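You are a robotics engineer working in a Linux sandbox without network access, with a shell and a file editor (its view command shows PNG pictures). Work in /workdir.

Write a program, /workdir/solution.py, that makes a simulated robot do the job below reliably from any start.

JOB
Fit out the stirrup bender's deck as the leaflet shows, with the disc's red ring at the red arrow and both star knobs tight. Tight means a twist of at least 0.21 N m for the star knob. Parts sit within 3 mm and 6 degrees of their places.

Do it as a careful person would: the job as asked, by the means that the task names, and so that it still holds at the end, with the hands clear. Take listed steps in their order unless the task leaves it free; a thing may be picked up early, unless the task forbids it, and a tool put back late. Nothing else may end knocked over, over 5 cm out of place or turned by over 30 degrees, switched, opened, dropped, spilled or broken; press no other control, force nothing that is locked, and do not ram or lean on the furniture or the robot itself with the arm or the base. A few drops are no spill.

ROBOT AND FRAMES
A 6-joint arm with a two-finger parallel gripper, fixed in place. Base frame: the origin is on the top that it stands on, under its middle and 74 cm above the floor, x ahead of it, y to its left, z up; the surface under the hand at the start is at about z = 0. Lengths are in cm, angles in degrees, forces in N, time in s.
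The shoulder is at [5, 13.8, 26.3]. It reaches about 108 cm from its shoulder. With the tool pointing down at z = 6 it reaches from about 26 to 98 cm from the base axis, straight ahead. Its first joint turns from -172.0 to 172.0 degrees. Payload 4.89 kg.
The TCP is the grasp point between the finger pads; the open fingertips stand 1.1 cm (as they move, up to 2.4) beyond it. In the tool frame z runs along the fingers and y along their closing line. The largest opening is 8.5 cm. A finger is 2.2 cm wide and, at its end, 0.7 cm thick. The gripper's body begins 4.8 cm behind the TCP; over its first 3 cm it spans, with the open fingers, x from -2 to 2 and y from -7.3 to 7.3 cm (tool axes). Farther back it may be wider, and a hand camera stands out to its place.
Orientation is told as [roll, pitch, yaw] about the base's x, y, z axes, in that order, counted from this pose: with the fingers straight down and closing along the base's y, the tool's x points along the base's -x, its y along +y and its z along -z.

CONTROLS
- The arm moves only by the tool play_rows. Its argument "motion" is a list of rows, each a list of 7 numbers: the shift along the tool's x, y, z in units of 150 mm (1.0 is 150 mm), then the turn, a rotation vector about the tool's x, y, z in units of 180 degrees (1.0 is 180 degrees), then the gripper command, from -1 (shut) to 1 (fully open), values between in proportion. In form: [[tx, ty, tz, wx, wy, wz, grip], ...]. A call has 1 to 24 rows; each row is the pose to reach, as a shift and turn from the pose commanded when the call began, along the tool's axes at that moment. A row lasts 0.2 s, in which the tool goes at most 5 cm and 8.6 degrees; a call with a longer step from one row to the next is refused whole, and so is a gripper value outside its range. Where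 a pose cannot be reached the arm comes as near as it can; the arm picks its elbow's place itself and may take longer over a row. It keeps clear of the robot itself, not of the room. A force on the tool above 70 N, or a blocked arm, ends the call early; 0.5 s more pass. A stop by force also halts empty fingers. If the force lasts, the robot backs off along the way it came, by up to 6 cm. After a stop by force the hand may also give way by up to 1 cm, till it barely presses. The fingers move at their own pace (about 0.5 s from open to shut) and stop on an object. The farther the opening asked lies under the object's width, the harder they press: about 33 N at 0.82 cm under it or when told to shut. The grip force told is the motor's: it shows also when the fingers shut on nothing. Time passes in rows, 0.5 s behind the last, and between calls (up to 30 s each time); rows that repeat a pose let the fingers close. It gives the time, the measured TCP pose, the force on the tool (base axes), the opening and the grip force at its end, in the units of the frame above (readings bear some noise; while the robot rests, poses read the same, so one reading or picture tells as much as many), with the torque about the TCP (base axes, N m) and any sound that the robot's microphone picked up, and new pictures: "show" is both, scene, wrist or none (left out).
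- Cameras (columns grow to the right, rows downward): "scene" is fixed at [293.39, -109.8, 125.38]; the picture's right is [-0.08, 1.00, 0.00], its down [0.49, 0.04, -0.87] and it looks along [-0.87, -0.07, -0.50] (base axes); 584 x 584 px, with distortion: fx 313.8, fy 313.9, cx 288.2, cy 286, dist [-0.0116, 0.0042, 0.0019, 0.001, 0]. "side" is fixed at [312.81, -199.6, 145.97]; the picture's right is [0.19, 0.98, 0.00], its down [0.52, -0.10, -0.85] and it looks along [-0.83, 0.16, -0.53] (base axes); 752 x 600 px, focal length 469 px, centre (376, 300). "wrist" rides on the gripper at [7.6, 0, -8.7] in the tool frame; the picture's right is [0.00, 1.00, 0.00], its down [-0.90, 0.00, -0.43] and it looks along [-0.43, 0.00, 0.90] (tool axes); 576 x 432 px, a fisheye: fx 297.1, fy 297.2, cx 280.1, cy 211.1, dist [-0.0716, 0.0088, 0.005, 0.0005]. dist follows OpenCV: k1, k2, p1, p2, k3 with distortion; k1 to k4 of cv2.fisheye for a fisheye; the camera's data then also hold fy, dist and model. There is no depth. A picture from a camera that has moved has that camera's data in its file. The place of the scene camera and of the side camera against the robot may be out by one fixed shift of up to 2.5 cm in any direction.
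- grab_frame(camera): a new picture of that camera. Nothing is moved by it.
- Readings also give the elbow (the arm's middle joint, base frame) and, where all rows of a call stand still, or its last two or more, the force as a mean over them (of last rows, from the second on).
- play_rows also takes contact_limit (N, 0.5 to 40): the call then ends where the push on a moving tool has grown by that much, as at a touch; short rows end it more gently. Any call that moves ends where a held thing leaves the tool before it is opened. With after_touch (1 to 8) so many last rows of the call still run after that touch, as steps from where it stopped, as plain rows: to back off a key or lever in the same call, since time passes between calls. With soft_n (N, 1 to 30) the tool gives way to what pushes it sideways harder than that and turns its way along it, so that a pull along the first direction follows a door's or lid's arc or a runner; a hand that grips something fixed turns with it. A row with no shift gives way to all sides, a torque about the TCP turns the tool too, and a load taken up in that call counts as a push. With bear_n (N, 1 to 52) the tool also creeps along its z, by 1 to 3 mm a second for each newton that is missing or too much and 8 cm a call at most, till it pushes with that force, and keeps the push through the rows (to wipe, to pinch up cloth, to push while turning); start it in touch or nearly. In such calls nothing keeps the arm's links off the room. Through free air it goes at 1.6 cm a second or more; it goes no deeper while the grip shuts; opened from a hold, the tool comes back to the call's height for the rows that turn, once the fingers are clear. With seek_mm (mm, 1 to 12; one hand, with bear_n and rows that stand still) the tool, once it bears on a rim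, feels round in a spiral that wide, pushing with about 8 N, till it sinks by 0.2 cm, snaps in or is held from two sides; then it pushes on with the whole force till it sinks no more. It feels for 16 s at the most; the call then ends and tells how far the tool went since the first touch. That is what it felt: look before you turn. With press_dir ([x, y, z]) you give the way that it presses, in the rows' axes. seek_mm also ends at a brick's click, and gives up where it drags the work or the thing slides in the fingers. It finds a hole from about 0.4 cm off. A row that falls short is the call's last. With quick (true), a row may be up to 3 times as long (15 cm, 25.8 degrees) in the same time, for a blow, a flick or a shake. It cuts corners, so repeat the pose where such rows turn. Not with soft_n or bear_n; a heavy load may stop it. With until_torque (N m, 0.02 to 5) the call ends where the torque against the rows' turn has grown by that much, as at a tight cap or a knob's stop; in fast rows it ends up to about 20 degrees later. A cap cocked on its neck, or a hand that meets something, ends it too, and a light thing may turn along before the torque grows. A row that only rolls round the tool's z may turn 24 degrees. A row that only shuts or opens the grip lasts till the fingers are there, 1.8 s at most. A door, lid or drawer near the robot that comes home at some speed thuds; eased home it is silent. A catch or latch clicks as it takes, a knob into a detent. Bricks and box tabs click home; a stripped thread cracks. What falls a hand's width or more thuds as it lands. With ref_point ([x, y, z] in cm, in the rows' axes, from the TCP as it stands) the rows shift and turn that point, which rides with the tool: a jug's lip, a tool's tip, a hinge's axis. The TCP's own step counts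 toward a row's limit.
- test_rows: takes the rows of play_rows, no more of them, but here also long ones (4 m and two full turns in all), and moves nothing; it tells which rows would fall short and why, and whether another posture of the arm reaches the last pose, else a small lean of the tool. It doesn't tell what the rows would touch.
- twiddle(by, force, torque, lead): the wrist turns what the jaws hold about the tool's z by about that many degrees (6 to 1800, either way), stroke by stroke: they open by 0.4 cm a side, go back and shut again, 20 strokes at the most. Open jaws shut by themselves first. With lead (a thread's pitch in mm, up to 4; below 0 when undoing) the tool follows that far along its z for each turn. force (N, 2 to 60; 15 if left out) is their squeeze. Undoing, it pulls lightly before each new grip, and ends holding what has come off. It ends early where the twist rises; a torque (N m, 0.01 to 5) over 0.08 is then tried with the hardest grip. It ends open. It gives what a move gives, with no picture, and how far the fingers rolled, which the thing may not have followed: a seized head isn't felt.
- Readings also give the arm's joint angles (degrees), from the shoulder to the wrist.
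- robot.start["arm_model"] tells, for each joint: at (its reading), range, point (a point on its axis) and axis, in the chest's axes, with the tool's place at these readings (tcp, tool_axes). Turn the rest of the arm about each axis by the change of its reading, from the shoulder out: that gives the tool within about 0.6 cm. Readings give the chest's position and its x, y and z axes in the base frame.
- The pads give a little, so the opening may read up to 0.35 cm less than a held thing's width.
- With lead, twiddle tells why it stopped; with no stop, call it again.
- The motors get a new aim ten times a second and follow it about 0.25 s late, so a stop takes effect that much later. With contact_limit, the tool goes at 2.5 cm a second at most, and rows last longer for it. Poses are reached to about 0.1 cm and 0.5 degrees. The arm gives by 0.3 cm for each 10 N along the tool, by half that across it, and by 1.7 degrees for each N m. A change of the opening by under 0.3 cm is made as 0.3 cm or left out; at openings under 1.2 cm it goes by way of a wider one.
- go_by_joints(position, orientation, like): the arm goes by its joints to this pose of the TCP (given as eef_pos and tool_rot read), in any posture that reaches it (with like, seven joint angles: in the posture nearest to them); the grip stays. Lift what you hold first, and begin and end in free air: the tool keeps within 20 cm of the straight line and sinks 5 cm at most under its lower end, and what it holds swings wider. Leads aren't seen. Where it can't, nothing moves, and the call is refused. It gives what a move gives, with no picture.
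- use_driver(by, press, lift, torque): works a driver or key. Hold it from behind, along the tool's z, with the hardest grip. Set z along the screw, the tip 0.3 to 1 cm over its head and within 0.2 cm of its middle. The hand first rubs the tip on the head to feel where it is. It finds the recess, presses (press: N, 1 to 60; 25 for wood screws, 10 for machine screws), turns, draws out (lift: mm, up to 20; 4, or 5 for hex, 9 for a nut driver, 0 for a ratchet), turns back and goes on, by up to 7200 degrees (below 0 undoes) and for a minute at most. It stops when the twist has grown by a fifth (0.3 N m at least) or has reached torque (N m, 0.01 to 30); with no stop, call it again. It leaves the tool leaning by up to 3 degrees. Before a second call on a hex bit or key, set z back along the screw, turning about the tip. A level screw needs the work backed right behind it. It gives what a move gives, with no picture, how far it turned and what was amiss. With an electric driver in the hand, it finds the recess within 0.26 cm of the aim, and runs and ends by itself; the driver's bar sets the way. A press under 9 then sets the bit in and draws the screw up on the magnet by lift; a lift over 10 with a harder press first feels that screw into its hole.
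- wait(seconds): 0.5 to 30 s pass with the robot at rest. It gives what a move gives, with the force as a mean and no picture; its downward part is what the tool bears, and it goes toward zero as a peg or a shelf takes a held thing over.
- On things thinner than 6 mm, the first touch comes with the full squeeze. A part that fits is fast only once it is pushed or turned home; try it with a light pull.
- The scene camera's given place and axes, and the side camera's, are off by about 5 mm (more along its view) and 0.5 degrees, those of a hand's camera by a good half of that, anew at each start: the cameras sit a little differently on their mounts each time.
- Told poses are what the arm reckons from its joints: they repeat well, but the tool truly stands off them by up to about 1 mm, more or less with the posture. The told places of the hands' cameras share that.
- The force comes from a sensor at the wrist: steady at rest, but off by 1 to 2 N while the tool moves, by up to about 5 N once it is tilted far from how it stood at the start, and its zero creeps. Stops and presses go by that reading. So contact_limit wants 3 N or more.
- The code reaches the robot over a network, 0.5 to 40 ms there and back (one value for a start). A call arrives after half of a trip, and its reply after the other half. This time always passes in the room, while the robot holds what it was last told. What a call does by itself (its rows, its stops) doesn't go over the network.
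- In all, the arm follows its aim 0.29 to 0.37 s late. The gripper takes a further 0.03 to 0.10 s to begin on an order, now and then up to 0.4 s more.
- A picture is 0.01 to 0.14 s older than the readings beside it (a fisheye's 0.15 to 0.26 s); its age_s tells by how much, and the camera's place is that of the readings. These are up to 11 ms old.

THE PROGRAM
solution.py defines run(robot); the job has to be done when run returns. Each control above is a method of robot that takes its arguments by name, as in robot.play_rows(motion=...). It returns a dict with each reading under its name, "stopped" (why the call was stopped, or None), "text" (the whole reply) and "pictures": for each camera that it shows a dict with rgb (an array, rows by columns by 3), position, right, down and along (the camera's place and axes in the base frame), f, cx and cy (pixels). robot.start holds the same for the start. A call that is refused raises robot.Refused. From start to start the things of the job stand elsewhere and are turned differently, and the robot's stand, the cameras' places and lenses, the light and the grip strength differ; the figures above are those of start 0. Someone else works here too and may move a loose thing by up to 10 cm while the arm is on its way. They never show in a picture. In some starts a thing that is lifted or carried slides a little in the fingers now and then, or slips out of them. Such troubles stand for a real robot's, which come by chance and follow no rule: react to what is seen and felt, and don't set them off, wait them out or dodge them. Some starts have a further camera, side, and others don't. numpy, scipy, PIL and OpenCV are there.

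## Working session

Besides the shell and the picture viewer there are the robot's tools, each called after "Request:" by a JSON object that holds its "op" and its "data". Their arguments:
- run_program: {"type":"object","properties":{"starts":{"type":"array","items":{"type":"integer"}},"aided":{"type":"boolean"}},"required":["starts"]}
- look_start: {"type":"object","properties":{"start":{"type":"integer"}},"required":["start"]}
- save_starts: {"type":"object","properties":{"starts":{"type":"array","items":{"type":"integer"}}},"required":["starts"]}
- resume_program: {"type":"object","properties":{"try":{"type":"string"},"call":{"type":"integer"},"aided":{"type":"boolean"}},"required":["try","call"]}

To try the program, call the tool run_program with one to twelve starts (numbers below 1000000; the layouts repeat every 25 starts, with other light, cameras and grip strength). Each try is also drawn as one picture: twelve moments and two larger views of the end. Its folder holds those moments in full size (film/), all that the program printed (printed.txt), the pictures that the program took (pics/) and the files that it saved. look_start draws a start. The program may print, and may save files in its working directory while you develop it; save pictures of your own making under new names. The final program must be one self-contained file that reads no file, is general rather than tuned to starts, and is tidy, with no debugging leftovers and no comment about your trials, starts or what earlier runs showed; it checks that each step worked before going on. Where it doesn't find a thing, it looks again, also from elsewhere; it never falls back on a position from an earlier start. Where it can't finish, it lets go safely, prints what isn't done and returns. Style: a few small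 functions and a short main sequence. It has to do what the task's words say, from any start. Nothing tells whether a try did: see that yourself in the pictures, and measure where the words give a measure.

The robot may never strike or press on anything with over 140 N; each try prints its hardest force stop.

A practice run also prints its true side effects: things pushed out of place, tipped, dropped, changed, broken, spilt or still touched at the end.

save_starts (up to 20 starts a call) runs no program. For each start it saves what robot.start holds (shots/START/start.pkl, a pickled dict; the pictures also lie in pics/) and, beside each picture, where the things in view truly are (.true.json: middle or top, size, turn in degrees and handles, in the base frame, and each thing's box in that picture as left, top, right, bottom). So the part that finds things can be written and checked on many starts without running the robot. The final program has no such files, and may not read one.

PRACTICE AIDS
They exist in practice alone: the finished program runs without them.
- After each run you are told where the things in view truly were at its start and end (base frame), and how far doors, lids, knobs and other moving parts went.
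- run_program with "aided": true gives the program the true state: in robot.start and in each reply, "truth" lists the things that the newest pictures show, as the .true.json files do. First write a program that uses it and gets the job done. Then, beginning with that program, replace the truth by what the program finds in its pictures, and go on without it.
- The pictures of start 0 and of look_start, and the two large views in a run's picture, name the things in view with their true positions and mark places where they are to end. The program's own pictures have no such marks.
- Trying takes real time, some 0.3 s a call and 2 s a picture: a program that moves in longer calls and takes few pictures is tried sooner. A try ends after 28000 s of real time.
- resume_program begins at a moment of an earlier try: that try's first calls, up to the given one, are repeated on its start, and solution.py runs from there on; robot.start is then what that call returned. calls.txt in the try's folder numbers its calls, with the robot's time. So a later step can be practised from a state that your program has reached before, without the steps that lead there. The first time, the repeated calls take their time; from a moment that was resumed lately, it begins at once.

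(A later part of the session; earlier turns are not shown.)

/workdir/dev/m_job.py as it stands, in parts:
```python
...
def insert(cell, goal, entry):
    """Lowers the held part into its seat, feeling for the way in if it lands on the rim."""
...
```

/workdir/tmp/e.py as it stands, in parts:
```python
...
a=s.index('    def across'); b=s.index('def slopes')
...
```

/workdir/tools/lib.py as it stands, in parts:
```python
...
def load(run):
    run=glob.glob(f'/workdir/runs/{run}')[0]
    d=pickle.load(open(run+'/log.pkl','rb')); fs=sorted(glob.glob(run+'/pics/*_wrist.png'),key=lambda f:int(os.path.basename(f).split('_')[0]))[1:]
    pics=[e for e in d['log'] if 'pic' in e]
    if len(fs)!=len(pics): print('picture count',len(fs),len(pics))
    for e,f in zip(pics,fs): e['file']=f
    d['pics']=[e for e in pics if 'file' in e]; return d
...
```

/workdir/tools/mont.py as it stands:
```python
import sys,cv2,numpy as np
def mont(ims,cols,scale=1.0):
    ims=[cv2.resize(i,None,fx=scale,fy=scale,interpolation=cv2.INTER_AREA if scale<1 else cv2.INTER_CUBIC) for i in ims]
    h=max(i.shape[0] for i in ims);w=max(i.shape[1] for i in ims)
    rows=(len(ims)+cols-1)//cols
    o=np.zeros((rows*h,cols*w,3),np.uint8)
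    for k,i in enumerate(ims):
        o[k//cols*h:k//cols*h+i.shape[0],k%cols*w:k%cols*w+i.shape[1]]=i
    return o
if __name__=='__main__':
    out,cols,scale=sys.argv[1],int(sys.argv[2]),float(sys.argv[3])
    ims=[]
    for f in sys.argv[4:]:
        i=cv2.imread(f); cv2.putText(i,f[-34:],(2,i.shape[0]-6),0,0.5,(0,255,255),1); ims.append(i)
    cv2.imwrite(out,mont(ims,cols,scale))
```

Request:
{"op": "run_program", "data": {"starts": [300,301,302,303,304,305,306,307,308,309,310,311]}}

```text
start 300: the program ran to its end; ended at 1061 s after 472 calls; force stops 0; side effects: none; picture: runs/031_start300/film.png
truly, at the start (base frame, cm): thrust washer middle [31.8, 31.3, 1.4], turned -29.0 degrees; bending disc middle [31.4, 8.9, 2.5], turned 99.0 degrees; centre sleeve middle [57.7, 38.4, 1.3], turned 150.0 degrees; angle stop peg middle [64.9, 12.8, 2.2], turned -82.0 degrees; small pin bar middle [18.0, 22.6, 0.8], turned 3.0 degrees; collar pin middle [80.5, 13.6, 2.4], turned -135.0 degrees; pin roller middle [93.7, 28.6, 1.3], turned -142.0 degrees; feed roller middle [73.1, 33.7, 1.8], turned 67.0 degrees; small pin bar middle [6.4, 46.0, 0.8], turned 4.0 degrees; collar pin middle [52.3, 7.7, 2.4], turned 62.0 degrees; pin roller middle [78.5, 19.4, 1.3], turned 13.0 degrees; feed roller middle [75.0, 38.3, 1.8], turned 67.0 degrees; star knob middle [86.7, 32.8, 1.1], turned -52.0 degrees; star knob middle [89.9, 20.1, 1.1], turned -16.0 degrees; washer rest middle [31.8, 31.3, 0.6], turned -29.0 degrees; bending deck leaflet middle [45.9, 55.0, 13.3], turned -5.0 degrees
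truly, at the end (base frame, cm): bending disc middle [49.0, 22.5, 5.9], turned 0.0 degrees; centre sleeve middle [49.0, 22.5, 6.1], turned 136.0 degrees; angle stop peg middle [49.0, 28.9, 3.7], turned -8.0 degrees; small pin bar middle [56.6, 22.6, 3.8], turned 0.0 degrees; collar pin middle [49.0, 19.3, 5.9], turned -45.0 degrees; pin roller middle [49.0, 19.3, 6.1], turned -67.0 degrees; feed roller middle [62.7, 22.5, 3.6], turned 180.0 degrees; small pin bar middle [41.4, 22.5, 3.8], turned 0.0 degrees; collar pin middle [41.4, 19.2, 5.9], turned 76.0 degrees; pin roller middle [41.4, 19.2, 6.1], turned 15.0 degrees; feed roller middle [35.3, 22.6, 3.6], turned 180.0 degrees; star knob middle [41.4, 28.7, 5.7], turned -59.0 degrees; star knob middle [56.6, 28.7, 5.7], turned -19.0 degrees; pin holder middle [76.0, 25.5, 0.8], turned 0.0 degrees; roller rest middle [74.0, 36.0, 1.0], turned -23.0 degrees; washer rest middle [31.8, 31.3, 0.6], turned -29.0 degrees
pin bar: the pin bar is no longer where it was; looking again
The deck is fitted out and both knobs are tight.

start 301: the program ran to its end; ended at 1005 s after 446 calls; force stops 0; side effects: none; picture: runs/031_start301/film.png
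truly, at the start (base frame, cm): thrust washer middle [21.6, 31.4, 1.4], turned 20.0 degrees; bending disc middle [32.1, 43.7, 2.5], turned 168.0 degrees; centre sleeve middle [50.4, 41.6, 1.3], turned -45.0 degrees; angle stop peg middle [87.0, 38.5, 2.2], turned -61.0 degrees; small pin bar middle [14.0, 26.1, 0.8], turned 5.0 degrees; collar pin middle [45.7, 37.4, 2.4], turned -61.0 degrees; pin roller middle [51.6, 47.6, 1.3], turned 137.0 degrees; feed roller middle [73.9, 39.5, 1.8], turned 122.0 degrees; small pin bar middle [3.1, 36.9, 0.8], turned -17.0 degrees; collar pin middle [49.0, 11.9, 2.4], turned -105.0 degrees; pin roller middle [86.1, 18.6, 1.3], turned -145.0 degrees; feed roller middle [71.2, 43.8, 1.8], turned 122.0 degrees; star knob middle [63.1, 13.4, 1.1], turned -33.0 degrees; star knob middle [83.8, 29.3, 1.1], turned -9.0 degrees; pin holder middle [71.0, 30.5, 0.8], turned 0.0 degrees; washer rest middle [21.6, 31.4, 0.6], turned 20.0 degrees
truly, at the end (base frame, cm): bending disc middle [44.0, 27.5, 5.9], turned 0.0 degrees; centre sleeve middle [44.0, 27.5, 6.1], turned -64.0 degrees; angle stop peg middle [44.0, 33.9, 3.7], turned -1.0 degrees; small pin bar middle [51.6, 27.5, 3.8], turned 0.0 degrees; collar pin middle [44.1, 24.2, 5.9], turned -60.0 degrees; pin roller middle [36.5, 24.2, 6.1], turned 151.0 degrees; feed roller middle [30.3, 27.6, 3.6], turned -180.0 degrees; small pin bar middle [36.4, 27.5, 3.8], turned 0.0 degrees; collar pin middle [36.4, 24.2, 5.9], turned -90.0 degrees; pin roller middle [44.1, 24.2, 6.1], turned -69.0 degrees; feed roller middle [57.7, 27.5, 3.6], turned 180.0 degrees; star knob middle [51.6, 33.7, 5.7], turned -18.0 degrees; star knob middle [36.4, 33.7, 5.7], turned -6.0 degrees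; pin holder middle [71.0, 30.5, 0.8], turned 0.0 degrees; roller rest middle [72.6, 41.6, 1.0], turned 32.0 degrees; washer rest middle [21.6, 31.4, 0.6], turned 20.0 degrees
The deck is fitted out and both knobs are tight.

start 302: the program ran to its end; ended at 1360 s after 668 calls; force stops 0; side effects: none; picture: runs/031_start302/film.png
truly, at the start (base frame, cm): thrust washer middle [28.2, 35.3, 1.4], turned -17.0 degrees; bending disc middle [35.3, 16.2, 2.5], turned 135.0 degrees; centre sleeve middle [46.6, 45.3, 1.3], turned 153.0 degrees; angle stop peg middle [70.2, 48.4, 2.2], turned -73.0 degrees; small pin bar middle [14.2, 28.4, 0.8], turned -33.0 degrees; collar pin middle [65.4, 44.4, 2.4], turned -54.0 degrees; pin roller middle [53.2, 42.6, 1.3], turned -106.0 degrees; feed roller middle [79.5, 37.4, 1.8], turned 73.0 degrees; small pin bar middle [21.0, 46.7, 0.8], turned 120.0 degrees; pin roller middle [69.8, 28.2, 1.3], turned 25.0 degrees; feed roller middle [81.0, 42.1, 1.8], turned 73.0 degrees; star knob middle [94.2, 41.5, 1.1], turned -11.0 degrees; star knob middle [98.5, 27.3, 1.1], turned 129.0 degrees
truly, at the end (base frame, cm): bending disc middle [54.0, 27.5, 5.9], turned 0.0 degrees; centre sleeve middle [54.0, 27.6, 6.1], turned 139.0 degrees; angle stop peg middle [54.0, 33.9, 3.7], turned -29.0 degrees; small pin bar middle [46.4, 27.5, 3.8], turned 0.0 degrees; collar pin middle [46.4, 24.2, 5.9], turned -68.0 degrees; pin roller middle [46.4, 24.3, 6.1], turned -92.0 degrees; feed roller middle [67.7, 27.6, 3.6], turned 180.0 degrees; small pin bar middle [61.6, 27.6, 3.8], turned -180.0 degrees; collar pin middle [54.0, 24.2, 5.9], turned 129.0 degrees; pin roller middle [54.0, 24.2, 6.1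], turned 135.0 degrees; feed roller middle [40.3, 27.4, 3.6], turned 180.0 degrees; star knob middle [61.6, 33.7, 5.7], turned -26.0 degrees; star knob middle [46.4, 33.7, 5.7], turned 139.0 degrees; pin holder middle [81.0, 30.5, 0.8], turned 0.0 degrees; roller rest middle [80.2, 39.8, 1.0], turned -17.0 degrees; washer rest middle [28.2, 35.3, 0.6], turned -17.0 degrees
thrust washer: stopped in row 9: the held thing left the tool; the commanded pose is now the measured one; looking again
thrust washer: the fingers missed the thrust washer; looking again
thrust washer: the fingers missed the thrust washer; looking again
The deck is fitted out and both knobs are tight.

start 303: the program ran to its end; ended at 1013 s after 446 calls; force stops 0; side effects: none; picture: runs/031_start303/film.png
truly, at the start (base frame, cm): thrust washer middle [41.3, -3.7, 1.4], turned -75.0 degrees; bending disc middle [38.6, -18.9, 2.5], turned -110.0 degrees; centre sleeve middle [38.1, 22.1, 1.3], turned -167.0 degrees; angle stop peg middle [64.3, -41.4, 2.2], turned -83.0 degrees; small pin bar middle [56.3, 9.0, 0.8], turned -140.0 degrees; feed roller middle [82.3, -30.1, 1.8], turned 43.0 degrees; small pin bar middle [31.0, 4.4, 0.8], turned -45.0 degrees; pin roller middle [69.5, -33.1, 1.3], turned -157.0 degrees; feed roller middle [85.9, -26.7, 1.8], turned 43.0 degrees; star knob middle [71.0, -39.0, 1.1], turned -42.0 degrees; star knob middle [77.5, -50.4, 1.1], turned 62.0 degrees; washer rest middle [41.3, -3.7, 0.6], turned -75.0 degrees; bending deck leaflet middle [77.5, 7.6, 13.3], turned -46.0 degrees
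truly, at the end (base frame, cm): bending disc middle [57.7, -18.8, 5.9], turned -45.0 degrees; centre sleeve middle [57.7, -18.8, 6.1], turned 148.0 degrees; angle stop peg middle [62.2, -14.3, 3.7], turned -9.0 degrees; small pin bar middle [63.0, -24.1, 3.8], turned -45.0 degrees; collar pin middle [55.3, -21.1, 5.9], turned 15.0 degrees; pin roller middle [55.3, -21.1, 6.1], turned -6.0 degrees; feed roller middle [67.3, -28.4, 3.6], turned 135.0 degrees; small pin bar middle [52.2, -13.4, 3.8], turned -45.0 degrees; collar pin middle [49.9, -15.7, 5.9], turned 55.0 degrees; pin roller middle [50.0, -15.7, 6.1], turned -173.0 degrees; feed roller middle [47.9, -9.1, 3.6], turned 135.0 degrees; star knob middle [67.4, -19.7, 5.7], turned -37.0 degrees; star knob middle [56.6, -9.0, 5.7], turned 3.0 degrees; pin holder middle [78.8, -35.7, 0.8], turned -45.0 degrees; roller rest middle [84.0, -28.4, 1.0], turned -47.0 degrees; washer rest middle [41.3, -3.7, 0.6], turned -75.0 degrees
The deck is fitted out and both knobs are tight.

start 304: the program ran to its end; ended at 1155 s after 526 calls; force stops 0; side effects: none; picture: runs/031_start304/film.png
truly, at the start (base frame, cm): thrust washer middle [19.4, 36.1, 1.4], turned 39.0 degrees; bending disc middle [20.1, 13.6, 2.5], turned -48.0 degrees; centre sleeve middle [33.0, 38.4, 1.3], turned -136.0 degrees; angle stop peg middle [55.0, 39.9, 2.2], turned 32.0 degrees; small pin bar middle [9.1, 31.4, 0.8], turned -7.0 degrees; collar pin middle [49.4, 10.0, 2.4], turned 18.0 degrees; feed roller middle [67.9, 35.9, 1.8], turned 89.0 degrees; small pin bar middle [-4.4, 39.4, 0.8], turned 17.0 degrees; collar pin middle [76.1, 28.8, 2.4], turned -2.0 degrees; pin roller middle [53.8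, -0.1, 1.3], turned -175.0 degrees; feed roller middle [68.0, 40.9, 1.8], turned 89.0 degrees; star knob middle [78.9, 40.0, 1.1], turned -117.0 degrees; bending deck leaflet middle [36.3, 55.2, 13.3], turned -2.0 degrees; washer rest middle [19.4, 36.1, 0.6], turned 39.0 degrees
truly, at the end (base frame, cm): bending disc middle [39.0, 22.5, 5.9], turned 0.0 degrees; centre sleeve middle [39.0, 22.5, 6.1], turned -151.0 degrees; angle stop peg middle [39.0, 28.9, 3.7], turned 79.0 degrees; small pin bar middle [46.6, 22.5, 3.8], turned 0.0 degrees; collar pin middle [39.0, 19.2, 5.9], turned 108.0 degrees; pin roller middle [39.1, 19.2, 6.1], turned 105.0 degrees; feed roller middle [52.8, 22.5, 3.6], turned -180.0 degrees; small pin bar middle [31.4, 22.5, 3.8], turned 0.0 degrees; collar pin middle [31.4, 19.2, 5.9], turned -1.0 degrees; pin roller middle [31.4, 19.2, 6.1], turned -114.0 degrees; feed roller middle [25.4, 22.4, 3.6], turned 180.0 degrees; star knob middle [31.4, 28.7, 5.7], turned -164.0 degrees; star knob middle [46.6, 28.7, 5.7], turned -136.0 degrees; pin holder middle [66.0, 25.5, 0.8], turned 0.0 degrees; roller rest middle [68.0, 38.4, 1.0], turned -1.0 degrees; washer rest middle [19.4, 36.1, 0.6], turned 39.0 degrees
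The deck is fitted out and both knobs are tight.

start 305: the program ran to its end; ended at 540 s after 345 calls; force stops 0; side effects: none; picture: runs/031_start305/film.png
truly, at the start (base frame, cm): thrust washer middle [25.8, 22.5, 1.4], turned -29.0 degrees; bending disc middle [23.5, 9.0, 2.5], turned 46.0 degrees; centre sleeve middle [19.3, 24.6, 1.3], turned 4.0 degrees; angle stop peg middle [36.8, 6.4, 2.2], turned 34.0 degrees; small pin bar middle [10.1, 35.5, 0.8], turned -99.0 degrees; collar pin middle [62.4, 7.9, 2.4], turned -29.0 degrees; pin roller middle [81.6, -3.4, 1.3], turned 29.0 degrees; feed roller middle [76.4, 29.5, 1.8], turned 81.0 degrees; small pin bar middle [5.9, 15.4, 0.8], turned -73.0 degrees; collar pin middle [89.1, 33.7, 2.4], turned -121.0 degrees; pin roller middle [65.6, 13.0, 1.3], turned 41.0 degrees; feed roller middle [77.2, 34.5, 1.8], turned 81.0 degrees; star knob middle [71.8, -1.0, 1.1], turned -23.0 degrees; star knob middle [81.1, 13.2, 1.1], turned 101.0 degrees
truly, at the end (base frame, cm): thrust washer middle [48.6, 17.5, 4.1], turned -87.0 degrees; bending disc middle [23.5, 9.0, 2.5], turned 46.0 degrees; centre sleeve middle [19.3, 24.6, 1.3], turned 4.0 degrees; angle stop peg middle [36.8, 6.4, 2.2], turned 34.0 degrees; small pin bar middle [10.1, 35.5, 0.8], turned -99.0 degrees; small pin bar middle [5.9, 15.4, 0.8], turned -73.0 degrees
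thrust washer: stopped in row 8: the held thing left the tool; the commanded pose is now the measured one; looking again
Stopped: the thrust washer could not be found. Not fitted: thrust washer, bending disc, pin bar, pin bar, star knob, star knob, feed roller, feed roller, stop peg, centre sleeve, collar pin, collar pin, pin roller, pin roller

start 306: the program ran to its end; ended at 1274 s after 589 calls; force stops 0; side effects: none; picture: runs/031_start306/film.png
truly, at the start (base frame, cm): thrust washer middle [21.6, 28.3, 1.4], turned -29.0 degrees; bending disc middle [22.7, 17.4, 2.5], turned 166.0 degrees; centre sleeve middle [27.6, 38.8, 1.3], turned -58.0 degrees; angle stop peg middle [53.2, 11.3, 2.2], turned -83.0 degrees; small pin bar middle [-4.4, 44.1, 0.8], turned -106.0 degrees; collar pin middle [33.8, 15.6, 2.4], turned -142.0 degrees; pin roller middle [51.8, 47.4, 1.3], turned 27.0 degrees; feed roller middle [69.2, 41.7, 1.8], turned 82.0 degrees; small pin bar middle [14.2, 50.7, 0.8], turned 72.0 degrees; collar pin middle [88.2, 36.2, 2.4], turned -132.0 degrees; pin roller middle [66.6, 21.4, 1.3], turned 117.0 degrees; feed roller middle [69.9, 46.7, 1.8], turned 82.0 degrees; star knob middle [87.0, 27.2, 1.1], turned -59.0 degrees; bending deck leaflet middle [44.2, 62.3, 13.3], turned 0.0 degrees; washer rest middle [21.6, 28.3, 0.6], turned -29.0 degrees; pin holder middle [71.0, 30.5, 0.8], turned 0.0 degrees
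truly, at the end (base frame, cm): bending disc middle [44.0, 27.4, 5.9], turned 0.0 degrees; centre sleeve middle [44.0, 27.4, 6.1], turned -90.0 degrees; angle stop peg middle [44.0, 33.9, 3.7], turned -8.0 degrees; small pin bar middle [36.4, 27.5, 3.8], turned -180.0 degrees; collar pin middle [36.4, 24.1, 5.9], turned -127.0 degrees; pin roller middle [44.0, 24.2, 6.1], turned 71.0 degrees; feed roller middle [57.7, 27.6, 3.6], turned 180.0 degrees; small pin bar middle [51.6, 27.5, 3.8], turned -180.0 degrees; collar pin middle [44.0, 24.2, 5.9], turned -54.0 degrees; pin roller middle [36.4, 24.1, 6.1], turned 162.0 degrees; feed roller middle [30.3, 27.5, 3.6], turned -180.0 degrees; star knob middle [51.6, 33.7, 5.7], turned -30.0 degrees; star knob middle [36.4, 33.7, 5.7], turned -110.0 degrees; pin holder middle [71.0, 30.5, 0.8], turned 0.0 degrees; roller rest middle [69.5, 44.1, 1.0], turned -8.0 degrees; washer rest middle [21.6, 28.3, 0.6], turned -29.0 degrees
star knob: the star knob is no longer where it was; looking again
star knob: stopped in row 7: the held thing left the tool; the commanded pose is now the measured one; looking again
The deck is fitted out and both knobs are tight.

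start 307: the program ran to its end; ended at 1031 s after 472 calls; force stops 0; side effects: none; picture: runs/031_start307/film.png
truly, at the start (base frame, cm): thrust washer middle [29.7, 20.9, 1.4], turned 12.0 degrees; bending disc middle [27.4, 10.0, 2.5], turned 83.0 degrees; centre sleeve middle [49.4, 34.0, 1.3], turned 115.0 degrees; angle stop peg middle [60.9, -6.5, 2.2], turned -62.0 degrees; small pin bar middle [17.8, 38.0, 0.8], turned -124.0 degrees; collar pin middle [39.2, 33.4, 2.4], turned 167.0 degrees; pin roller middle [70.1, 11.6, 1.3], turned -107.0 degrees; feed roller middle [76.3, 28.4, 1.8], turned 95.0 degrees; small pin bar middle [3.2, 37.5, 0.8], turned 153.0 degrees; collar pin middle [90.5, 32.6, 2.4], turned 9.0 degrees; feed roller middle [75.8, 33.3, 1.8], turned 95.0 degrees; star knob middle [69.0, 3.4, 1.1], turned -24.0 degrees; star knob middle [85.1, 1.1, 1.1], turned 75.0 degrees
truly, at the end (base frame, cm): bending disc middle [49.0, 17.5, 5.9], turned 0.0 degrees; centre sleeve middle [49.0, 17.5, 6.1], turned 99.0 degrees; angle stop peg middle [49.0, 23.9, 3.7], turned 28.0 degrees; small pin bar middle [56.6, 17.5, 3.8], turned 0.0 degrees; collar pin middle [49.0, 14.2, 5.9], turned -132.0 degrees; pin roller middle [41.4, 14.2, 6.1], turned -106.0 degrees; feed roller middle [62.7, 17.5, 3.6], turned 180.0 degrees; small pin bar middle [41.4, 17.6, 3.8], turned 180.0 degrees; collar pin middle [41.4, 14.2, 5.9], turned -7.0 degrees; pin roller middle [49.0, 14.2, 6.1], turned 42.0 degrees; feed roller middle [35.3, 17.5, 3.6], turned -180.0 degrees; star knob middle [56.6, 23.7, 5.7], turned -21.0 degrees; star knob middle [41.4, 23.7, 5.7], turned 98.0 degrees; pin holder middle [76.0, 20.5, 0.8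], turned 0.0 degrees; washer rest middle [29.7, 20.9, 0.6], turned 12.0 degrees; roller rest middle [76.0, 30.8, 1.0], turned 5.0 degrees
pin roller: the pin roller is no longer where it was; looking again
The deck is fitted out and both knobs are tight.

start 308: the program ran to its end; ended at 1265 s after 627 calls; force stops 0; side effects: none; picture: runs/031_start308/film.png
truly, at the start (base frame, cm): thrust washer middle [8.9, 35.9, 1.4], turned -4.0 degrees; bending disc middle [11.4, 20.4, 2.5], turned -57.0 degrees; centre sleeve middle [18.7, 39.7, 1.3], turned 65.0 degrees; angle stop peg middle [30.8, 41.9, 2.2], turned 77.0 degrees; small pin bar middle [-1.0, 23.6, 0.8], turned -5.0 degrees; collar pin middle [49.5, 33.4, 2.4], turned -157.0 degrees; pin roller middle [47.4, 14.7, 1.3], turned 90.0 degrees; feed roller middle [50.8, 41.1, 1.8], turned 78.0 degrees; small pin bar middle [-11.9, 28.1, 0.8], turned -2.0 degrees; collar pin middle [36.1, 14.1, 2.4], turned 144.0 degrees; pin roller middle [47.8, 8.6, 1.3], turned 94.0 degrees; feed roller middle [51.8, 46.0, 1.8], turned 78.0 degrees; star knob middle [71.6, 48.6, 1.1], turned 75.0 degrees; star knob middle [76.0, 8.0, 1.1], turned -79.0 degrees; roller rest middle [51.3, 43.5, 1.0], turned -12.0 degrees; pin holder middle [61.0, 30.5, 0.8], turned 0.0 degrees
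truly, at the end (base frame, cm): bending disc middle [34.0, 27.5, 5.9], turned 0.0 degrees; centre sleeve middle [34.1, 27.5, 6.1], turned 34.0 degrees; angle stop peg middle [34.0, 33.9, 3.7], turned 107.0 degrees; small pin bar middle [41.6, 27.4, 3.8], turned 0.0 degrees; collar pin middle [34.0, 24.2, 5.9], turned -141.0 degrees; pin roller middle [26.4, 24.2, 6.1], turned 135.0 degrees; feed roller middle [47.7, 27.5, 3.6], turned 180.0 degrees; small pin bar middle [26.4, 27.5, 3.8], turned 0.0 degrees; collar pin middle [26.4, 24.2, 5.9], turned 174.0 degrees; pin roller middle [34.0, 24.2, 6.1], turned 170.0 degrees; feed roller middle [20.3, 27.5, 3.6], turned -180.0 degrees; star knob middle [41.6, 33.7, 5.7], turned 62.0 degrees; star knob middle [26.4, 33.7, 5.7], turned -42.0 degrees; pin holder middle [61.0, 30.5, 0.8], turned 0.0 degrees; roller rest middle [51.3, 43.5, 1.0], turned -12.0 degrees; washer rest middle [8.9, 35.9, 0.6], turned -4.0 degrees
pin bar: the pin bar slipped out; looking again
pin bar: stopped in row 3: the held thing left the tool; the commanded pose is now the measured one; looking again
pin bar: stopped in row 4: the held thing left the tool; the commanded pose is now the measured one; looking again
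The deck is fitted out and both knobs are tight.

start 309: the program ran to its end; ended at 1290 s after 634 calls; force stops 0; side effects: none; picture: runs/031_start309/film.png
truly, at the start (base frame, cm): thrust washer middle [26.4, 25.9, 1.4], turned 30.0 degrees; bending disc middle [30.4, -1.4, 2.5], turned 19.0 degrees; centre sleeve middle [14.2, 30.7, 1.3], turned -9.0 degrees; angle stop peg middle [60.0, 9.3, 2.2], turned 32.0 degrees; small pin bar middle [18.5, 47.1, 0.8], turned -163.0 degrees; collar pin middle [64.8, 24.2, 2.4], turned -149.0 degrees; pin roller middle [63.2, 37.0, 1.3], turned 147.0 degrees; feed roller middle [74.9, 29.1, 1.8], turned 94.0 degrees; small pin bar middle [8.3, 19.3, 0.8], turned -17.0 degrees; collar pin middle [73.2, 7.1, 2.4], turned -65.0 degrees; pin roller middle [47.8, 0.5, 1.3], turned 99.0 degrees; feed roller middle [74.5, 34.1, 1.8], turned 94.0 degrees; star knob middle [91.8, 17.3, 1.1], turned 163.0 degrees; star knob middle [89.9, 9.2, 1.1], turned -14.0 degrees
truly, at the end (base frame, cm): bending disc middle [49.0, 17.5, 5.9], turned 0.0 degrees; centre sleeve middle [49.0, 17.5, 6.1], turned -49.0 degrees; angle stop peg middle [49.0, 23.9, 3.7], turned 126.0 degrees; small pin bar middle [56.6, 17.5, 3.8], turned -180.0 degrees; collar pin middle [49.0, 14.2, 5.9], turned 10.0 degrees; pin roller middle [49.0, 14.2, 6.1], turned -157.0 degrees; feed roller middle [35.3, 17.5, 3.6], turned 180.0 degrees; small pin bar middle [41.4, 17.5, 3.8], turned 0.0 degrees; collar pin middle [41.4, 14.2, 5.9], turned -57.0 degrees; pin roller middle [41.4, 14.2, 6.1], turned 114.0 degrees; feed roller middle [62.7, 17.5, 3.6], turned -180.0 degrees; star knob middle [41.4, 23.7, 5.7], turned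 -166.0 degrees; star knob middle [56.6, 23.7, 5.7], turned -16.0 degrees; pin holder middle [76.0, 20.5, 0.8], turned 0.0 degrees; roller rest middle [74.7, 31.6, 1.0], turned 4.0 degrees
star knob: the star knob does not stand square on its stud; looking again
collar pin: stopped in row 12: the held thing left the tool; the commanded pose is now the measured one; looking again
pin roller: the pin roller is no longer where it was; looking again
The deck is fitted out and both knobs are tight.

start 310: the program ran to its end; ended at 1183 s after 529 calls; force stops 0; side effects: none; picture: runs/031_start310/film.png
truly, at the start (base frame, cm): thrust washer middle [28.6, 34.3, 1.4], turned 17.0 degrees; bending disc middle [47.9, 9.2, 2.5], turned -7.0 degrees; centre sleeve middle [26.4, 27.1, 1.3], turned -179.0 degrees; small pin bar middle [14.8, 40.0, 0.8], turned 79.0 degrees; collar pin middle [61.8, 13.8, 2.4], turned 89.0 degrees; pin roller middle [37.5, 28.5, 1.3], turned -104.0 degrees; feed roller middle [78.9, 39.8, 1.8], turned 65.0 degrees; small pin bar middle [39.1, 40.0, 0.8], turned 178.0 degrees; collar pin middle [70.8, 9.3, 2.4], turned 4.0 degrees; pin roller middle [66.6, 43.4, 1.3], turned 90.0 degrees; feed roller middle [81.0, 44.3, 1.8], turned 65.0 degrees; star knob middle [94.2, 41.2, 1.1], turned 99.0 degrees; star knob middle [93.3, 24.2, 1.1], turned 6.0 degrees
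truly, at the end (base frame, cm): bending disc middle [54.0, 27.5, 5.9], turned 0.0 degrees; centre sleeve middle [54.0, 27.5, 6.1], turned 167.0 degrees; angle stop peg middle [54.0, 33.9, 3.7], turned -136.0 degrees; small pin bar middle [46.4, 27.5, 3.8], turned 180.0 degrees; collar pin middle [54.0, 24.2, 5.9], turned 177.0 degrees; pin roller middle [54.0, 24.2, 6.1], turned -60.0 degrees; feed roller middle [67.7, 27.6, 3.6], turned 180.0 degrees; small pin bar middle [61.6, 27.5, 3.8], turned 180.0 degrees; collar pin middle [46.4, 24.2, 5.9], turned 18.0 degrees; pin roller middle [46.4, 24.2, 6.1], turned 103.0 degrees; feed roller middle [40.3, 27.5, 3.6], turned -180.0 degrees; star knob middle [61.6, 33.7, 5.7], turned 78.0 degrees; star knob middle [46.4, 33.7, 5.7], turned 19.0 degrees; pin holder middle [81.0, 30.5, 0.8], turned 0.0 degrees; roller rest middle [80.0, 42.0, 1.0], turned -25.0 degrees; washer rest middle [28.6, 34.3, 0.6], turned 17.0 degrees
The deck is fitted out and both knobs are tight.

start 311: the program ran to its end; ended at 1136 s after 528 calls; force stops 0; side effects: none; picture: runs/031_start311/film.png
truly, at the start (base frame, cm): thrust washer middle [24.1, 30.0, 1.4], turned -20.0 degrees; bending disc middle [27.4, -2.7, 2.5], turned 104.0 degrees; centre sleeve middle [13.7, 15.6, 1.3], turned 122.0 degrees; angle stop peg middle [66.6, 3.5, 2.2], turned -138.0 degrees; small pin bar middle [10.7, 40.8, 0.8], turned 149.0 degrees; collar pin middle [25.0, 9.8, 2.4], turned 14.0 degrees; pin roller middle [78.1, -6.9, 1.3], turned 107.0 degrees; feed roller middle [68.9, 23.7, 1.8], turned 107.0 degrees; small pin bar middle [3.1, 26.0, 0.8], turned 69.0 degrees; collar pin middle [78.8, -1.7, 2.4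], turned 47.0 degrees; pin roller middle [82.9, 2.6, 1.3], turned -156.0 degrees; feed roller middle [67.4, 28.5, 1.8], turned 107.0 degrees; star knob middle [83.9, -3.4, 1.1], turned 164.0 degrees; pin holder middle [71.0, 15.5, 0.8], turned 0.0 degrees; roller rest middle [68.2, 26.0, 1.0], turned 17.0 degrees
truly, at the end (base frame, cm): bending disc middle [44.0, 12.5, 5.9], turned 0.0 degrees; centre sleeve middle [44.0, 12.5, 6.1], turned 75.0 degrees; angle stop peg middle [44.0, 18.9, 3.7], turned -49.0 degrees; small pin bar middle [36.4, 12.5, 3.8], turned 0.0 degrees; collar pin middle [36.4, 9.2, 5.9], turned -31.0 degrees; pin roller middle [44.0, 9.1, 6.1], turned 47.0 degrees; feed roller middle [30.3, 12.5, 3.6], turned 0.0 degrees; small pin bar middle [51.6, 12.5, 3.8], turned -180.0 degrees; collar pin middle [44.0, 9.2, 5.9], turned -28.0 degrees; pin roller middle [36.4, 9.1, 6.1], turned -140.0 degrees; feed roller middle [57.7, 12.5, 3.6], turned 0.0 degrees; star knob middle [36.4, 18.7, 5.7], turned 149.0 degrees; star knob middle [51.6, 18.7, 5.7], turned 167.0 degrees; pin holder middle [71.3, 13.9, 0.8], turned 8.0 degrees; roller rest middle [68.3, 26.4, 1.0], turned 17.0 degrees; bending deck leaflet middle [52.2, 44.5, 13.3], turned 3.0 degrees
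feed roller: stopped in row 10: the held thing left the tool; the commanded pose is now the measured one; looking again
The deck is fitted out and both knobs are tight.
```

```bash
cd /workdir; cat tools/lib.py; cat dev/x_dev.py dev/y_main.py; ls runs/031_start305 runs/031_start305/pics | head -30; tail -150 runs/031_start305/calls.txt | cut -c1-150 | head -5
```

```text
import sys,glob,pickle,time
sys.path.insert(0,'/workdir/tools')
from mont import mont
for _f in sorted(glob.glob('/workdir/dev/[a-w]_*.py')): exec(compile(open(_f).read(),_f,'exec'))
np.set_printoptions(suppress=True,precision=3,linewidth=170)
def crop(view,thing,size=300,others=(),half=None,label=''):
    c=view.project(thing.middle[None])[0]; tr=Trace(view,thing,others); px=tr.pixels(inv(view.pose)@thing.pose)
    h=half or (max(20,abs(px-c).max()*1.3) if len(px) else 60); s=size/2/h
    M=np.array([[s,0,size/2-s*c[0]],[0,s,size/2-s*c[1]]])
    im=cv2.warpAffine(np.asarray(view.lens['rgb'])[...,::-1],M,(size,size),flags=cv2.INTER_CUBIC)
    for p in (px-c)*s+size/2: cv2.circle(im,tuple(np.int32(p*16)),16,(255,0,255),-1,cv2.LINE_AA,4)
    cv2.putText(im,label,(2,14),0,.5,(0,0,0),3);cv2.putText(im,label,(2,14),0,.5,(255,255,255),1)
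    return im
exec(open('/workdir/dev/x_dev.py').read())
import json,os
def load(run):
    run=glob.glob(f'/workdir/runs/{run}')[0]
    d=pickle.load(open(run+'/log.pkl','rb')); fs=sorted(glob.glob(run+'/pics/*_wrist.png'),key=lambda f:int(os.path.basename(f).split('_')[0]))[1:]
    pics=[e for e in d['log'] if 'pic' in e]
    if len(fs)!=len(pics): print('picture count',len(fs),len(pics))
    for e,f in zip(pics,fs): e['file']=f
    d['pics']=[e for e in pics if 'file' in e]; return d
def reply_of(e): return dict(e,pictures={'wrist':dict(e['pic'],rgb=cv2.imread(e['file'])[...,::-1])})
def view_of(d,e,screens=None):
    return View(reply_of(e),d['mount'],[] if screens is None else screens+STAND[:3]+arm_solids(np.delete(e['joint angles'],2)))
def show(run,a,b,cols=3,scale=1,out='tmp/a.png'):
    d=load(run); ims=[]
    for e in d['pics']:
        if a<=e['n']<=b: i=cv2.imread(e['file']); cv2.putText(i,str(e['n']),(4,420),0,.7,(0,255,255),2); ims.append(i)
    cv2.imwrite(out,mont(ims,cols,scale))
def calls(run,a,b):
    for e in load(run)['log']:
        if a<=e['n']<=b and 'eef_pos' in e: print(e['n'],e['t'],e['name'][:4],len(e['args'].get('motion',[])),e['eef_pos'],e['tool_rot'],'F',e['force'],'M',e['ft_torque'],e['finger_gap'],e['gripper_force'],'PIC' if 'pic' in e else '',[l[:90] for l in e['text'].split('\n') if l.split(':')[0] not in KEYS] or '')
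RUNS=['009_start0']+[f'010_start{s}' for s in range(1,13)]
def survey_of(run,sheet=True):
    d=load(run); n=d.get('survey') or 10**9
    ps=[e for e in d['pics'] if e['n']<=n]
    things=true_things([e for e in d['log'] if e['n']<=n])
    sheet=[t for t in things if t.kind is LEAFLET][0].solids[:1] if sheet else []
    return d,[view_of(d,e,sheet) for e in ps],things
BYNAME={k.name:k for k in list(globals().values()) if isinstance(k,Kind)}
def centre_of(th):
    z=Thing(th.kind,np.eye(4)).points[:,2]; return apply(th.pose,(0,0,(z.min()+z.max())/2))
def tilt_of(th): return np.degrees(np.arccos(th.pose[2,2].clip(-1,1)))
def replay(d,ev):
    """cell, area and truth of a logged take_stock event"""
    ps=[e for e in d['pics'] if e['t'] in ev['t']]
    class R: start=reply_of(ps[0])
    cell=Cell(R); cell.mount=d['mount']; cell.deck=Thing(DECK,d['deck'])
    cell.fixed=[Thing(BYNAME[n],p) for n,p in ev['fixed']]; cell.loose=[Thing(BYNAME[n],p) for n,p in ev['loose']]
    if not any(t.kind is BOUNDS for t in cell.fixed): cell.fixed.append(Thing(BOUNDS,d['deck']))
    cell.screens=cell.screens+[t for t in cell.fixed if t.kind is LEAFLET][0].solids
    area=Area([cell.view_of(reply_of(e)) for e in ps],ev['frame'],ev['shape'][1]*MESH/2,ev['shape'][0]*MESH/2)
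    T=[]
    for e in ps:
        for t in e.get('truth') or []:
            if t['name'] in KINDS: T=[o for o in T if o['name']!=t['name'] or norm(np.subtract(o['centre'],t['centre']))>.6]+[t]
    return cell,area,T
def sub(f,a,b):
    s=open(f).read(); assert s.count(a)==1,(f,a,s.count(a)); open(f,'w').write(s.replace(a,b))

def cell_at(d,n):
    """the cell as it was at call n (things as of the last search before it)"""
    evs=[e for e in d['events'] if e['n']<=n]; big=[e for e in evs if e['shape'][1]>400][-1]
    spots=replay(d,big)[1].bare_spots(); cell,area,T=replay(d,evs[-1]); cell.spots=spots
    cell.loose=[Thing(BYNAME[k],p) for k,p in evs[-1]['after']]
    if os.environ.get('REFIND'): take_stock(cell,area,True)
    cell.arm.reply=[e for e in d['log'] if e['n']<=n and 'eef_pos' in e][-1]; cell.arm.aim=cell.arm.pose; cell.arm.can_follow=lambda p:True
    return cell
import pickle, time
np.set_printoptions(suppress=True, precision=2, linewidth=170)
class Recorder:
    def __init__(s, robot):
        s._r = robot; s.start = robot.start; s.Refused = robot.Refused; s.log = []; s.n = 0; s.truth = robot.start.get('truth')
    def __getattr__(s, name):
        def call(**k):
            r = getattr(s._r, name)(**k); s.n += 1
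            e = {a: b for a, b in r.items() if a != 'pictures'}; e['name'] = name; e['args'] = k; e['n'] = s.n
            if r.get('pictures'):
                e['pic'] = {a: b for a, b in r['pictures']['wrist'].items() if a != 'rgb'}; s.truth = r.get('truth')
            s.log.append(e)
            return r
        return call
    def save(s, **k): pickle.dump(dict(log=s.log, **k), open('log.pkl', 'wb'))
KEYS = ('t', 'eef_pos', 'tool_rot', 'force', 'mean force', 'ft_torque', 'finger_gap', 'gripper_force', 'joint angles', 'elbow', 'chest position', 'chest axes', "joints allow a turn about the tool's z of")
KINDS = {'thrust washer': WASHER, 'bending disc': DISC, 'centre sleeve': SLEEVE, 'angle stop peg': PEG, 'small pin bar': BAR, 'collar pin': PIN,
         'pin roller': PIN_ROLLER, 'feed roller': FEED_ROLLER, 'star knob': KNOB, 'washer rest': WASHER_REST, 'pin holder': HOLDER, 'roller rest': ROLLER_REST,
         'bending deck leaflet': LEAFLET}
def true_thing(t):
    k = KINDS[t['name']]; P = shift(*t['centre'][:2], t['foot_top_z'][0]) @ turn(z=t['yaw'])
    if k is FEED_ROLLER: P = shift(*t['centre']) @ turn(z=t['yaw']) @ turn(x=90)
    if k is LEAFLET: P = P @ shift(0, -9.65)
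    return Thing(k, P)
def true_things(log):
    T = {(t['name'], tuple(t['centre'])): t for e in log for t in e.get('truth') or [] if t['name'] in KINDS}
    out = []
    for t in map(true_thing, T.values()):
        out = [o for o in out if o.kind is not t.kind or norm(o.middle - t.middle) > 1] + [t]
    return out

import traceback
DEV = dict(robot=None, cell=None, lines=[], events=[])
def dlog(*a): DEV['lines'].append(f"[{DEV['robot'].n}] " + ' '.join(str(x) for x in a))
def brief(x):
    c = DEV['cell']
    if isinstance(x, Thing): return f"{x.kind.name}@{apply(inv(c.deck.pose), x.middle).round(2)}t{np.degrees(np.arccos(x.pose[2, 2].clip(-1, 1))):.0f}" if c.deck else x.kind.name
    if isinstance(x, Grasp): return f"grasp(l{lean(x.pick):.0f} w{x.width:.1f} c{x.cost:.0f})"
    if isinstance(x, Kind): return x.name
    if isinstance(x, Seat): return x.kind.name
    if isinstance(x, tuple): return ' '.join(brief(y) for y in x)
    if isinstance(x, (bool, np.bool_, type(None))): return str(x)
    if isinstance(x, (float, np.floating)): return f'{x:.2f}'
    return ''
def truth_near(thing):
    T = sorted([t for t in DEV['robot'].truth or [] if KINDS.get(t['name']) is thing.kind], key=lambda t: norm(t['centre'] - thing.middle))
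    z = Thing(thing.kind, np.eye(4)).points[:, 2]
    return f"true-est {(T[0]['centre'] - apply(thing.pose, (0, 0, (z.min() + z.max()) / 2))).round(2)} tilt {T[0]['tilt']}" if T else ''
def traced(name, f):
    def g(*a, **k):
        t0 = time.time()
        try: r = f(*a, **k)
        except Trouble as e: dlog(name, brief(a), 'RAISED', e); raise
        c = DEV['cell']; extra = ''
        if name in ('check_hold', 'lower', 'insert') and c.held:
            t = Thing(c.held.kind, c.arm.pose @ c.held.pose); extra = brief(t) + ' ' + (truth_near(t) if name == 'check_hold' else '')
        if name == 'locate': extra = truth_near(r[0])
        if name == 'find' and r: extra = truth_near(r) if a[-1] is True else ''
        dlog(name, brief(a), '->', brief(r) if r is not None or 'plan' in name or name == 'find' else '', extra, f'{time.time() - t0:.0f}s')
        return r
    return g
for _n in 'locate plan_move plan_aside plan_rake pick_up check_hold lower insert screw_on is_seated free_hand search_near survey find_leaflet measure_deck fill rake_out'.split():
    globals()[_n] = traced(_n, globals()[_n])
Area.find = traced('find', Area.find)
_stock = take_stock
def take_stock(cell, area, fallen):
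    pack = lambda things: [(t.kind.name, t.pose) for t in things]
    ev = dict(n=DEV['robot'].n, t=[v.reply['t'] for v in area.views], frame=area.frame, shape=area.grid.shape, fixed=pack(cell.fixed), loose=pack(cell.loose), fallen=fallen)
    _stock(cell, area, fallen); ev['after'] = pack(cell.loose); DEV['events'].append(ev)
_init = Cell.__init__
def _cell_init(self, robot): _init(self, robot); DEV['cell'] = self
Cell.__init__ = _cell_init
_run = run
def verdict(robot, cell):
    T = {}
    for e in [e for e in robot.log if 'pic' in e][-3:]:
        for t in e.get('truth') or []: T[t['name'], tuple(t['centre'])] = t
    if not T: return
    bad = []; worst = 0
    for s in SEATS:
        th = Thing(s.kind, cell.deck.pose @ s.pose); z = Thing(s.kind, np.eye(4)).points[:, 2]; c = apply(th.pose, (0, 0, (z.min() + z.max()) / 2))
        e = min([norm(t['centre'] - c) for t in T.values() if KINDS.get(t['name']) is s.kind], default=0 if s.kind is WASHER else 99)
        if e > 0.3: bad.append((s.kind.name, round(float(e), 2)))
        else: worst = max(worst, e)
    print('VERDICT', bad or 'ok', round(worst, 2))
def run(robot):
    robot = DEV['robot'] = Recorder(robot); t0 = time.time()
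    try: _run(robot)
    except Exception: print(traceback.format_exc()[-600:]); dlog(traceback.format_exc())
    cell = DEV['cell']
    robot.save(deck=cell.deck.pose if cell.deck else None, mount=cell.mount, events=DEV['events'], survey=DEV['events'][0]['n'] if DEV['events'] else None)
    open('dev.txt', 'w').write('\n'.join(' '.join(l.split()) for l in DEV['lines']) + '\n')
    print(f'{time.time() - t0:.0f}s', robot.n, 'calls')
    if cell.deck: verdict(robot, cell)
runs/031_start305:
calls.txt
film
film.png
pics
printed.txt
solution.py

runs/031_start305/pics:
000_scene.json
000_scene.png
000_side.json
000_side.png
000_wrist.json
000_wrist.png
001_wrist.json
001_wrist.png
005_wrist.json
005_wrist.png
009_wrist.json
009_wrist.png
013_wrist.json
013_wrist.png
016_wrist.json
016_wrist.png
020_wrist.json
020_wrist.png
024_wrist.json
024_wrist.png
027_wrist.json
196 302.8 s play_rows
197 302.9 s test_rows
198 305.0 s play_rows
199 305.9 s play_rows
200 306.0 s test_rows
```

View /workdir/runs/031_start305/film.png

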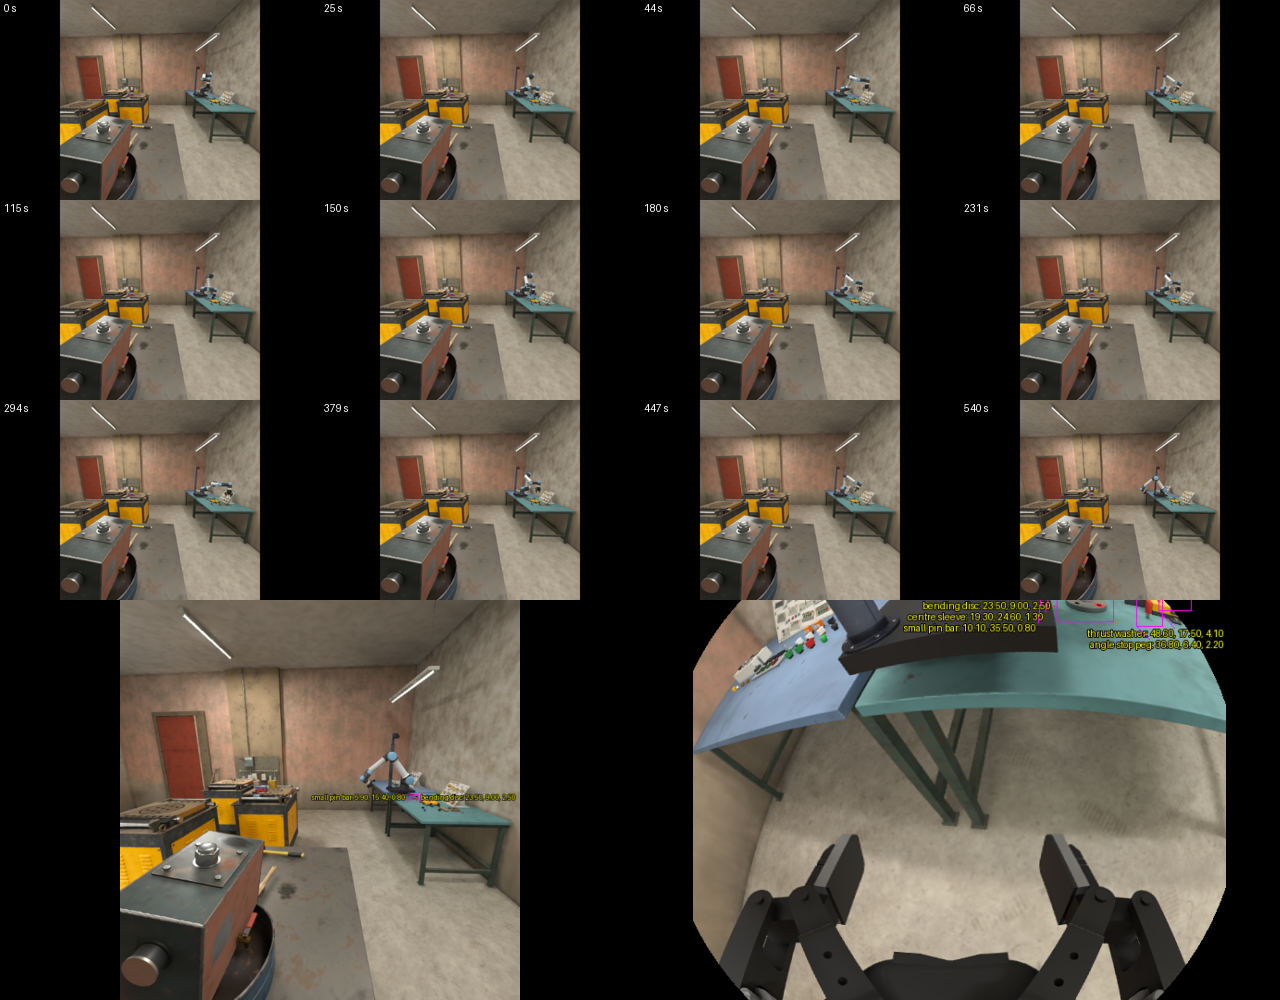

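```bash
cd /workdir && ls runs/031_start305/pics/*wrist.png | xargs -n1 basename | tr '\n' ' ' | sed 's/_wrist.png//g'; cat runs/031_start305/pics/016_wrist.json; sed -n 70,110p runs/031_start305/calls.txt | tr '\n' ';'
```

```text
000 001 005 009 013 016 020 024 027 031 035 038 042 045 049 053 056 060 063 067 071 074 078 084 093 103 106 110 113 116 120 123 127 130 133 137 140 143 147 150 154 157 160 164 167 170 174 177 180 184 188 191 194 197 201 204 207 213 216 220 223 226 229 233 236 239 242 246 249 252 255 258 262 265 268 271 274 278 281 284 287 290 293 297 303 306 309 312 315 318 321 325 328 331 334 338 341 344 347 350 353 356 360 363 366 369 373 376 379 382 385 {"position": [41.5, 9.86, 22.7], "right": [-1.0, -0.0027, -0.0], "down": [-0.0025, 0.9029, 0.4297], "along": [-0.0012, 0.4297, -0.9029], "f": 297.1, "cx": 280.1, "cy": 211.1, "fy": 297.2, "dist": [-0.0716, 0.0088, 0.005, 0.0005], "model": "fisheye", "age_s": 0.19}70 111.9 s play_rows;71 115.1 s play_rows;72 116.2 s play_rows;73 117.9 s play_rows;74 119.2 s play_rows;75 120.5 s play_rows;76 122.6 s play_rows;77 123.5 s play_rows;78 123.5 s test_rows;79 126.0 s play_rows;80 127.5 s play_rows;81 128.6 s play_rows;82 130.3 s play_rows;83 132.0 s play_rows;84 132.0 s test_rows;85 133.2 s play_rows;86 134.1 s play_rows;87 134.2 s test_rows;88 135.5 s play_rows;89 136.4 s play_rows;90 136.4 s test_rows;91 138.1 s play_rows;92 139.0 s play_rows;93 139.1 s test_rows;94 140.7 s play_rows;95 141.6 s play_rows;96 141.6 s test_rows;97 143.3 s play_rows;98 144.2 s play_rows;99 150.2 s test_rows;100 153.1 s play_rows;101 154.0 s play_rows;102 154.1 s test_rows;103 157.0 s play_rows;104 157.9 s play_rows;105 157.9 s test_rows;106 160.2 s play_rows;107 161.1 s play_rows;108 161.2 s test_rows;109 163.1 s play_rows;110 164.0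 s play_rows;
```

```bash
cd /workdir && python3 - <<'E'
import cv2,sys
sys.path.insert(0,'tools')
from mont import mont
ims=[cv2.imread(f'runs/031_start305/pics/{n:03d}_wrist.png') for n in (93,103,106,110)]
ims=[ims[0]]+[cv2.resize(i[20:236,130:418],(576,432),interpolation=cv2.INTER_CUBIC) for i in ims[1:]]
cv2.imwrite('tmp/a.png',mont(ims,2,1))
E
```

```text
(no output)
```

View /workdir/tmp/a.png

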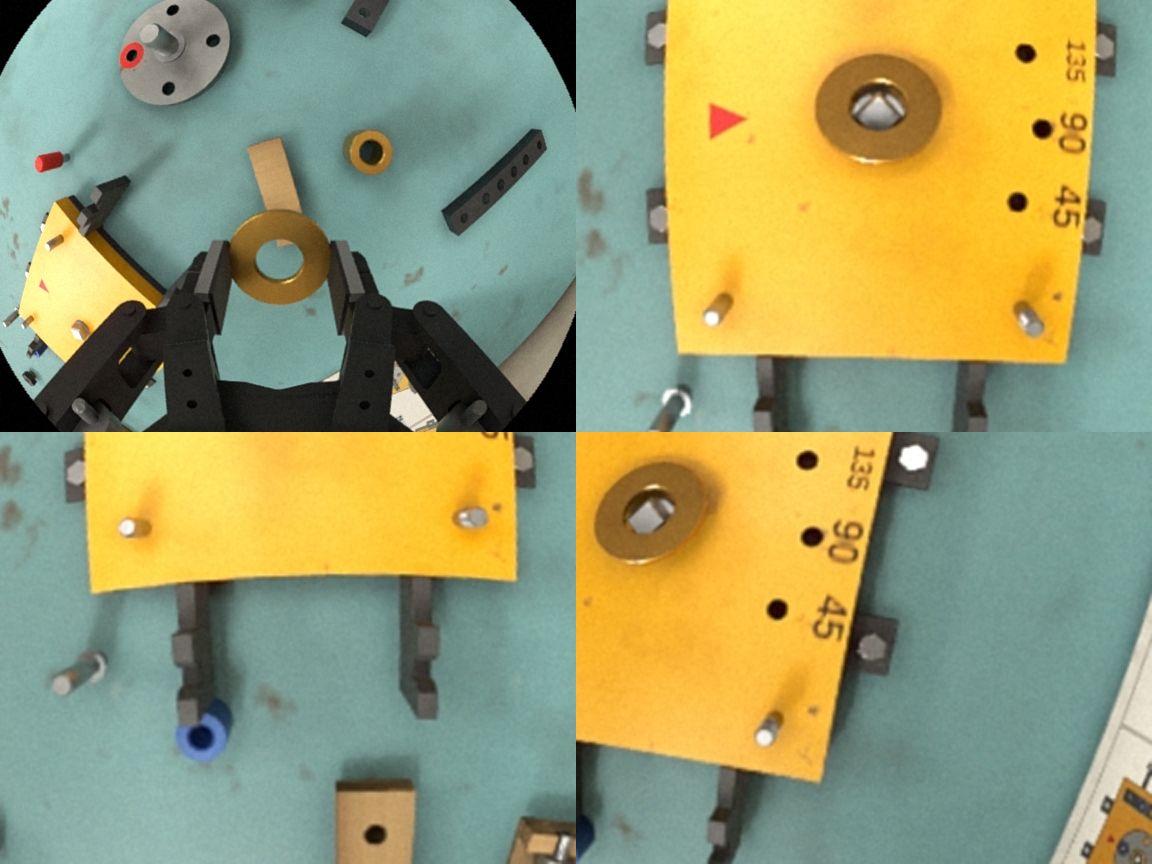

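```bash
cd /workdir && ls runs/031_start302/pics/*wrist.png | xargs -n1 basename | sed 's/_wrist.png//g' | sort -n | head -75 | tr '\n' ' '; python3 - <<'E'
import cv2,sys,glob,json
sys.path.insert(0,'tools')
from mont import mont
ims=[]
for f in sorted(glob.glob('runs/031_start302/pics/*wrist.png'))[20:75]:
    j=json.load(open(f[:-3]+'json'))
    if j['position'][2]<21 and len(ims)<12:
        i=cv2.imread(f); cv2.putText(i,f[-13:-10],(4,420),0,1,(0,255,255),2); ims.append(i)
cv2.imwrite('tmp/a.png',mont(ims,4,.6))
E
```

```text
000 001 006 009 013 017 020 024 027 031 035 038 042 046 049 053 056 060 063 068 071 075 079 085 094 104 107 111 114 117 121 126 139 142 146 149 152 156 161 173 177 180 183 186 190 195 203 206 214 218 225 233 237 245 249 254 262 265 274 278 284 291 294 303 307 314 321 325 335 338 341 344 348 351 356 
```

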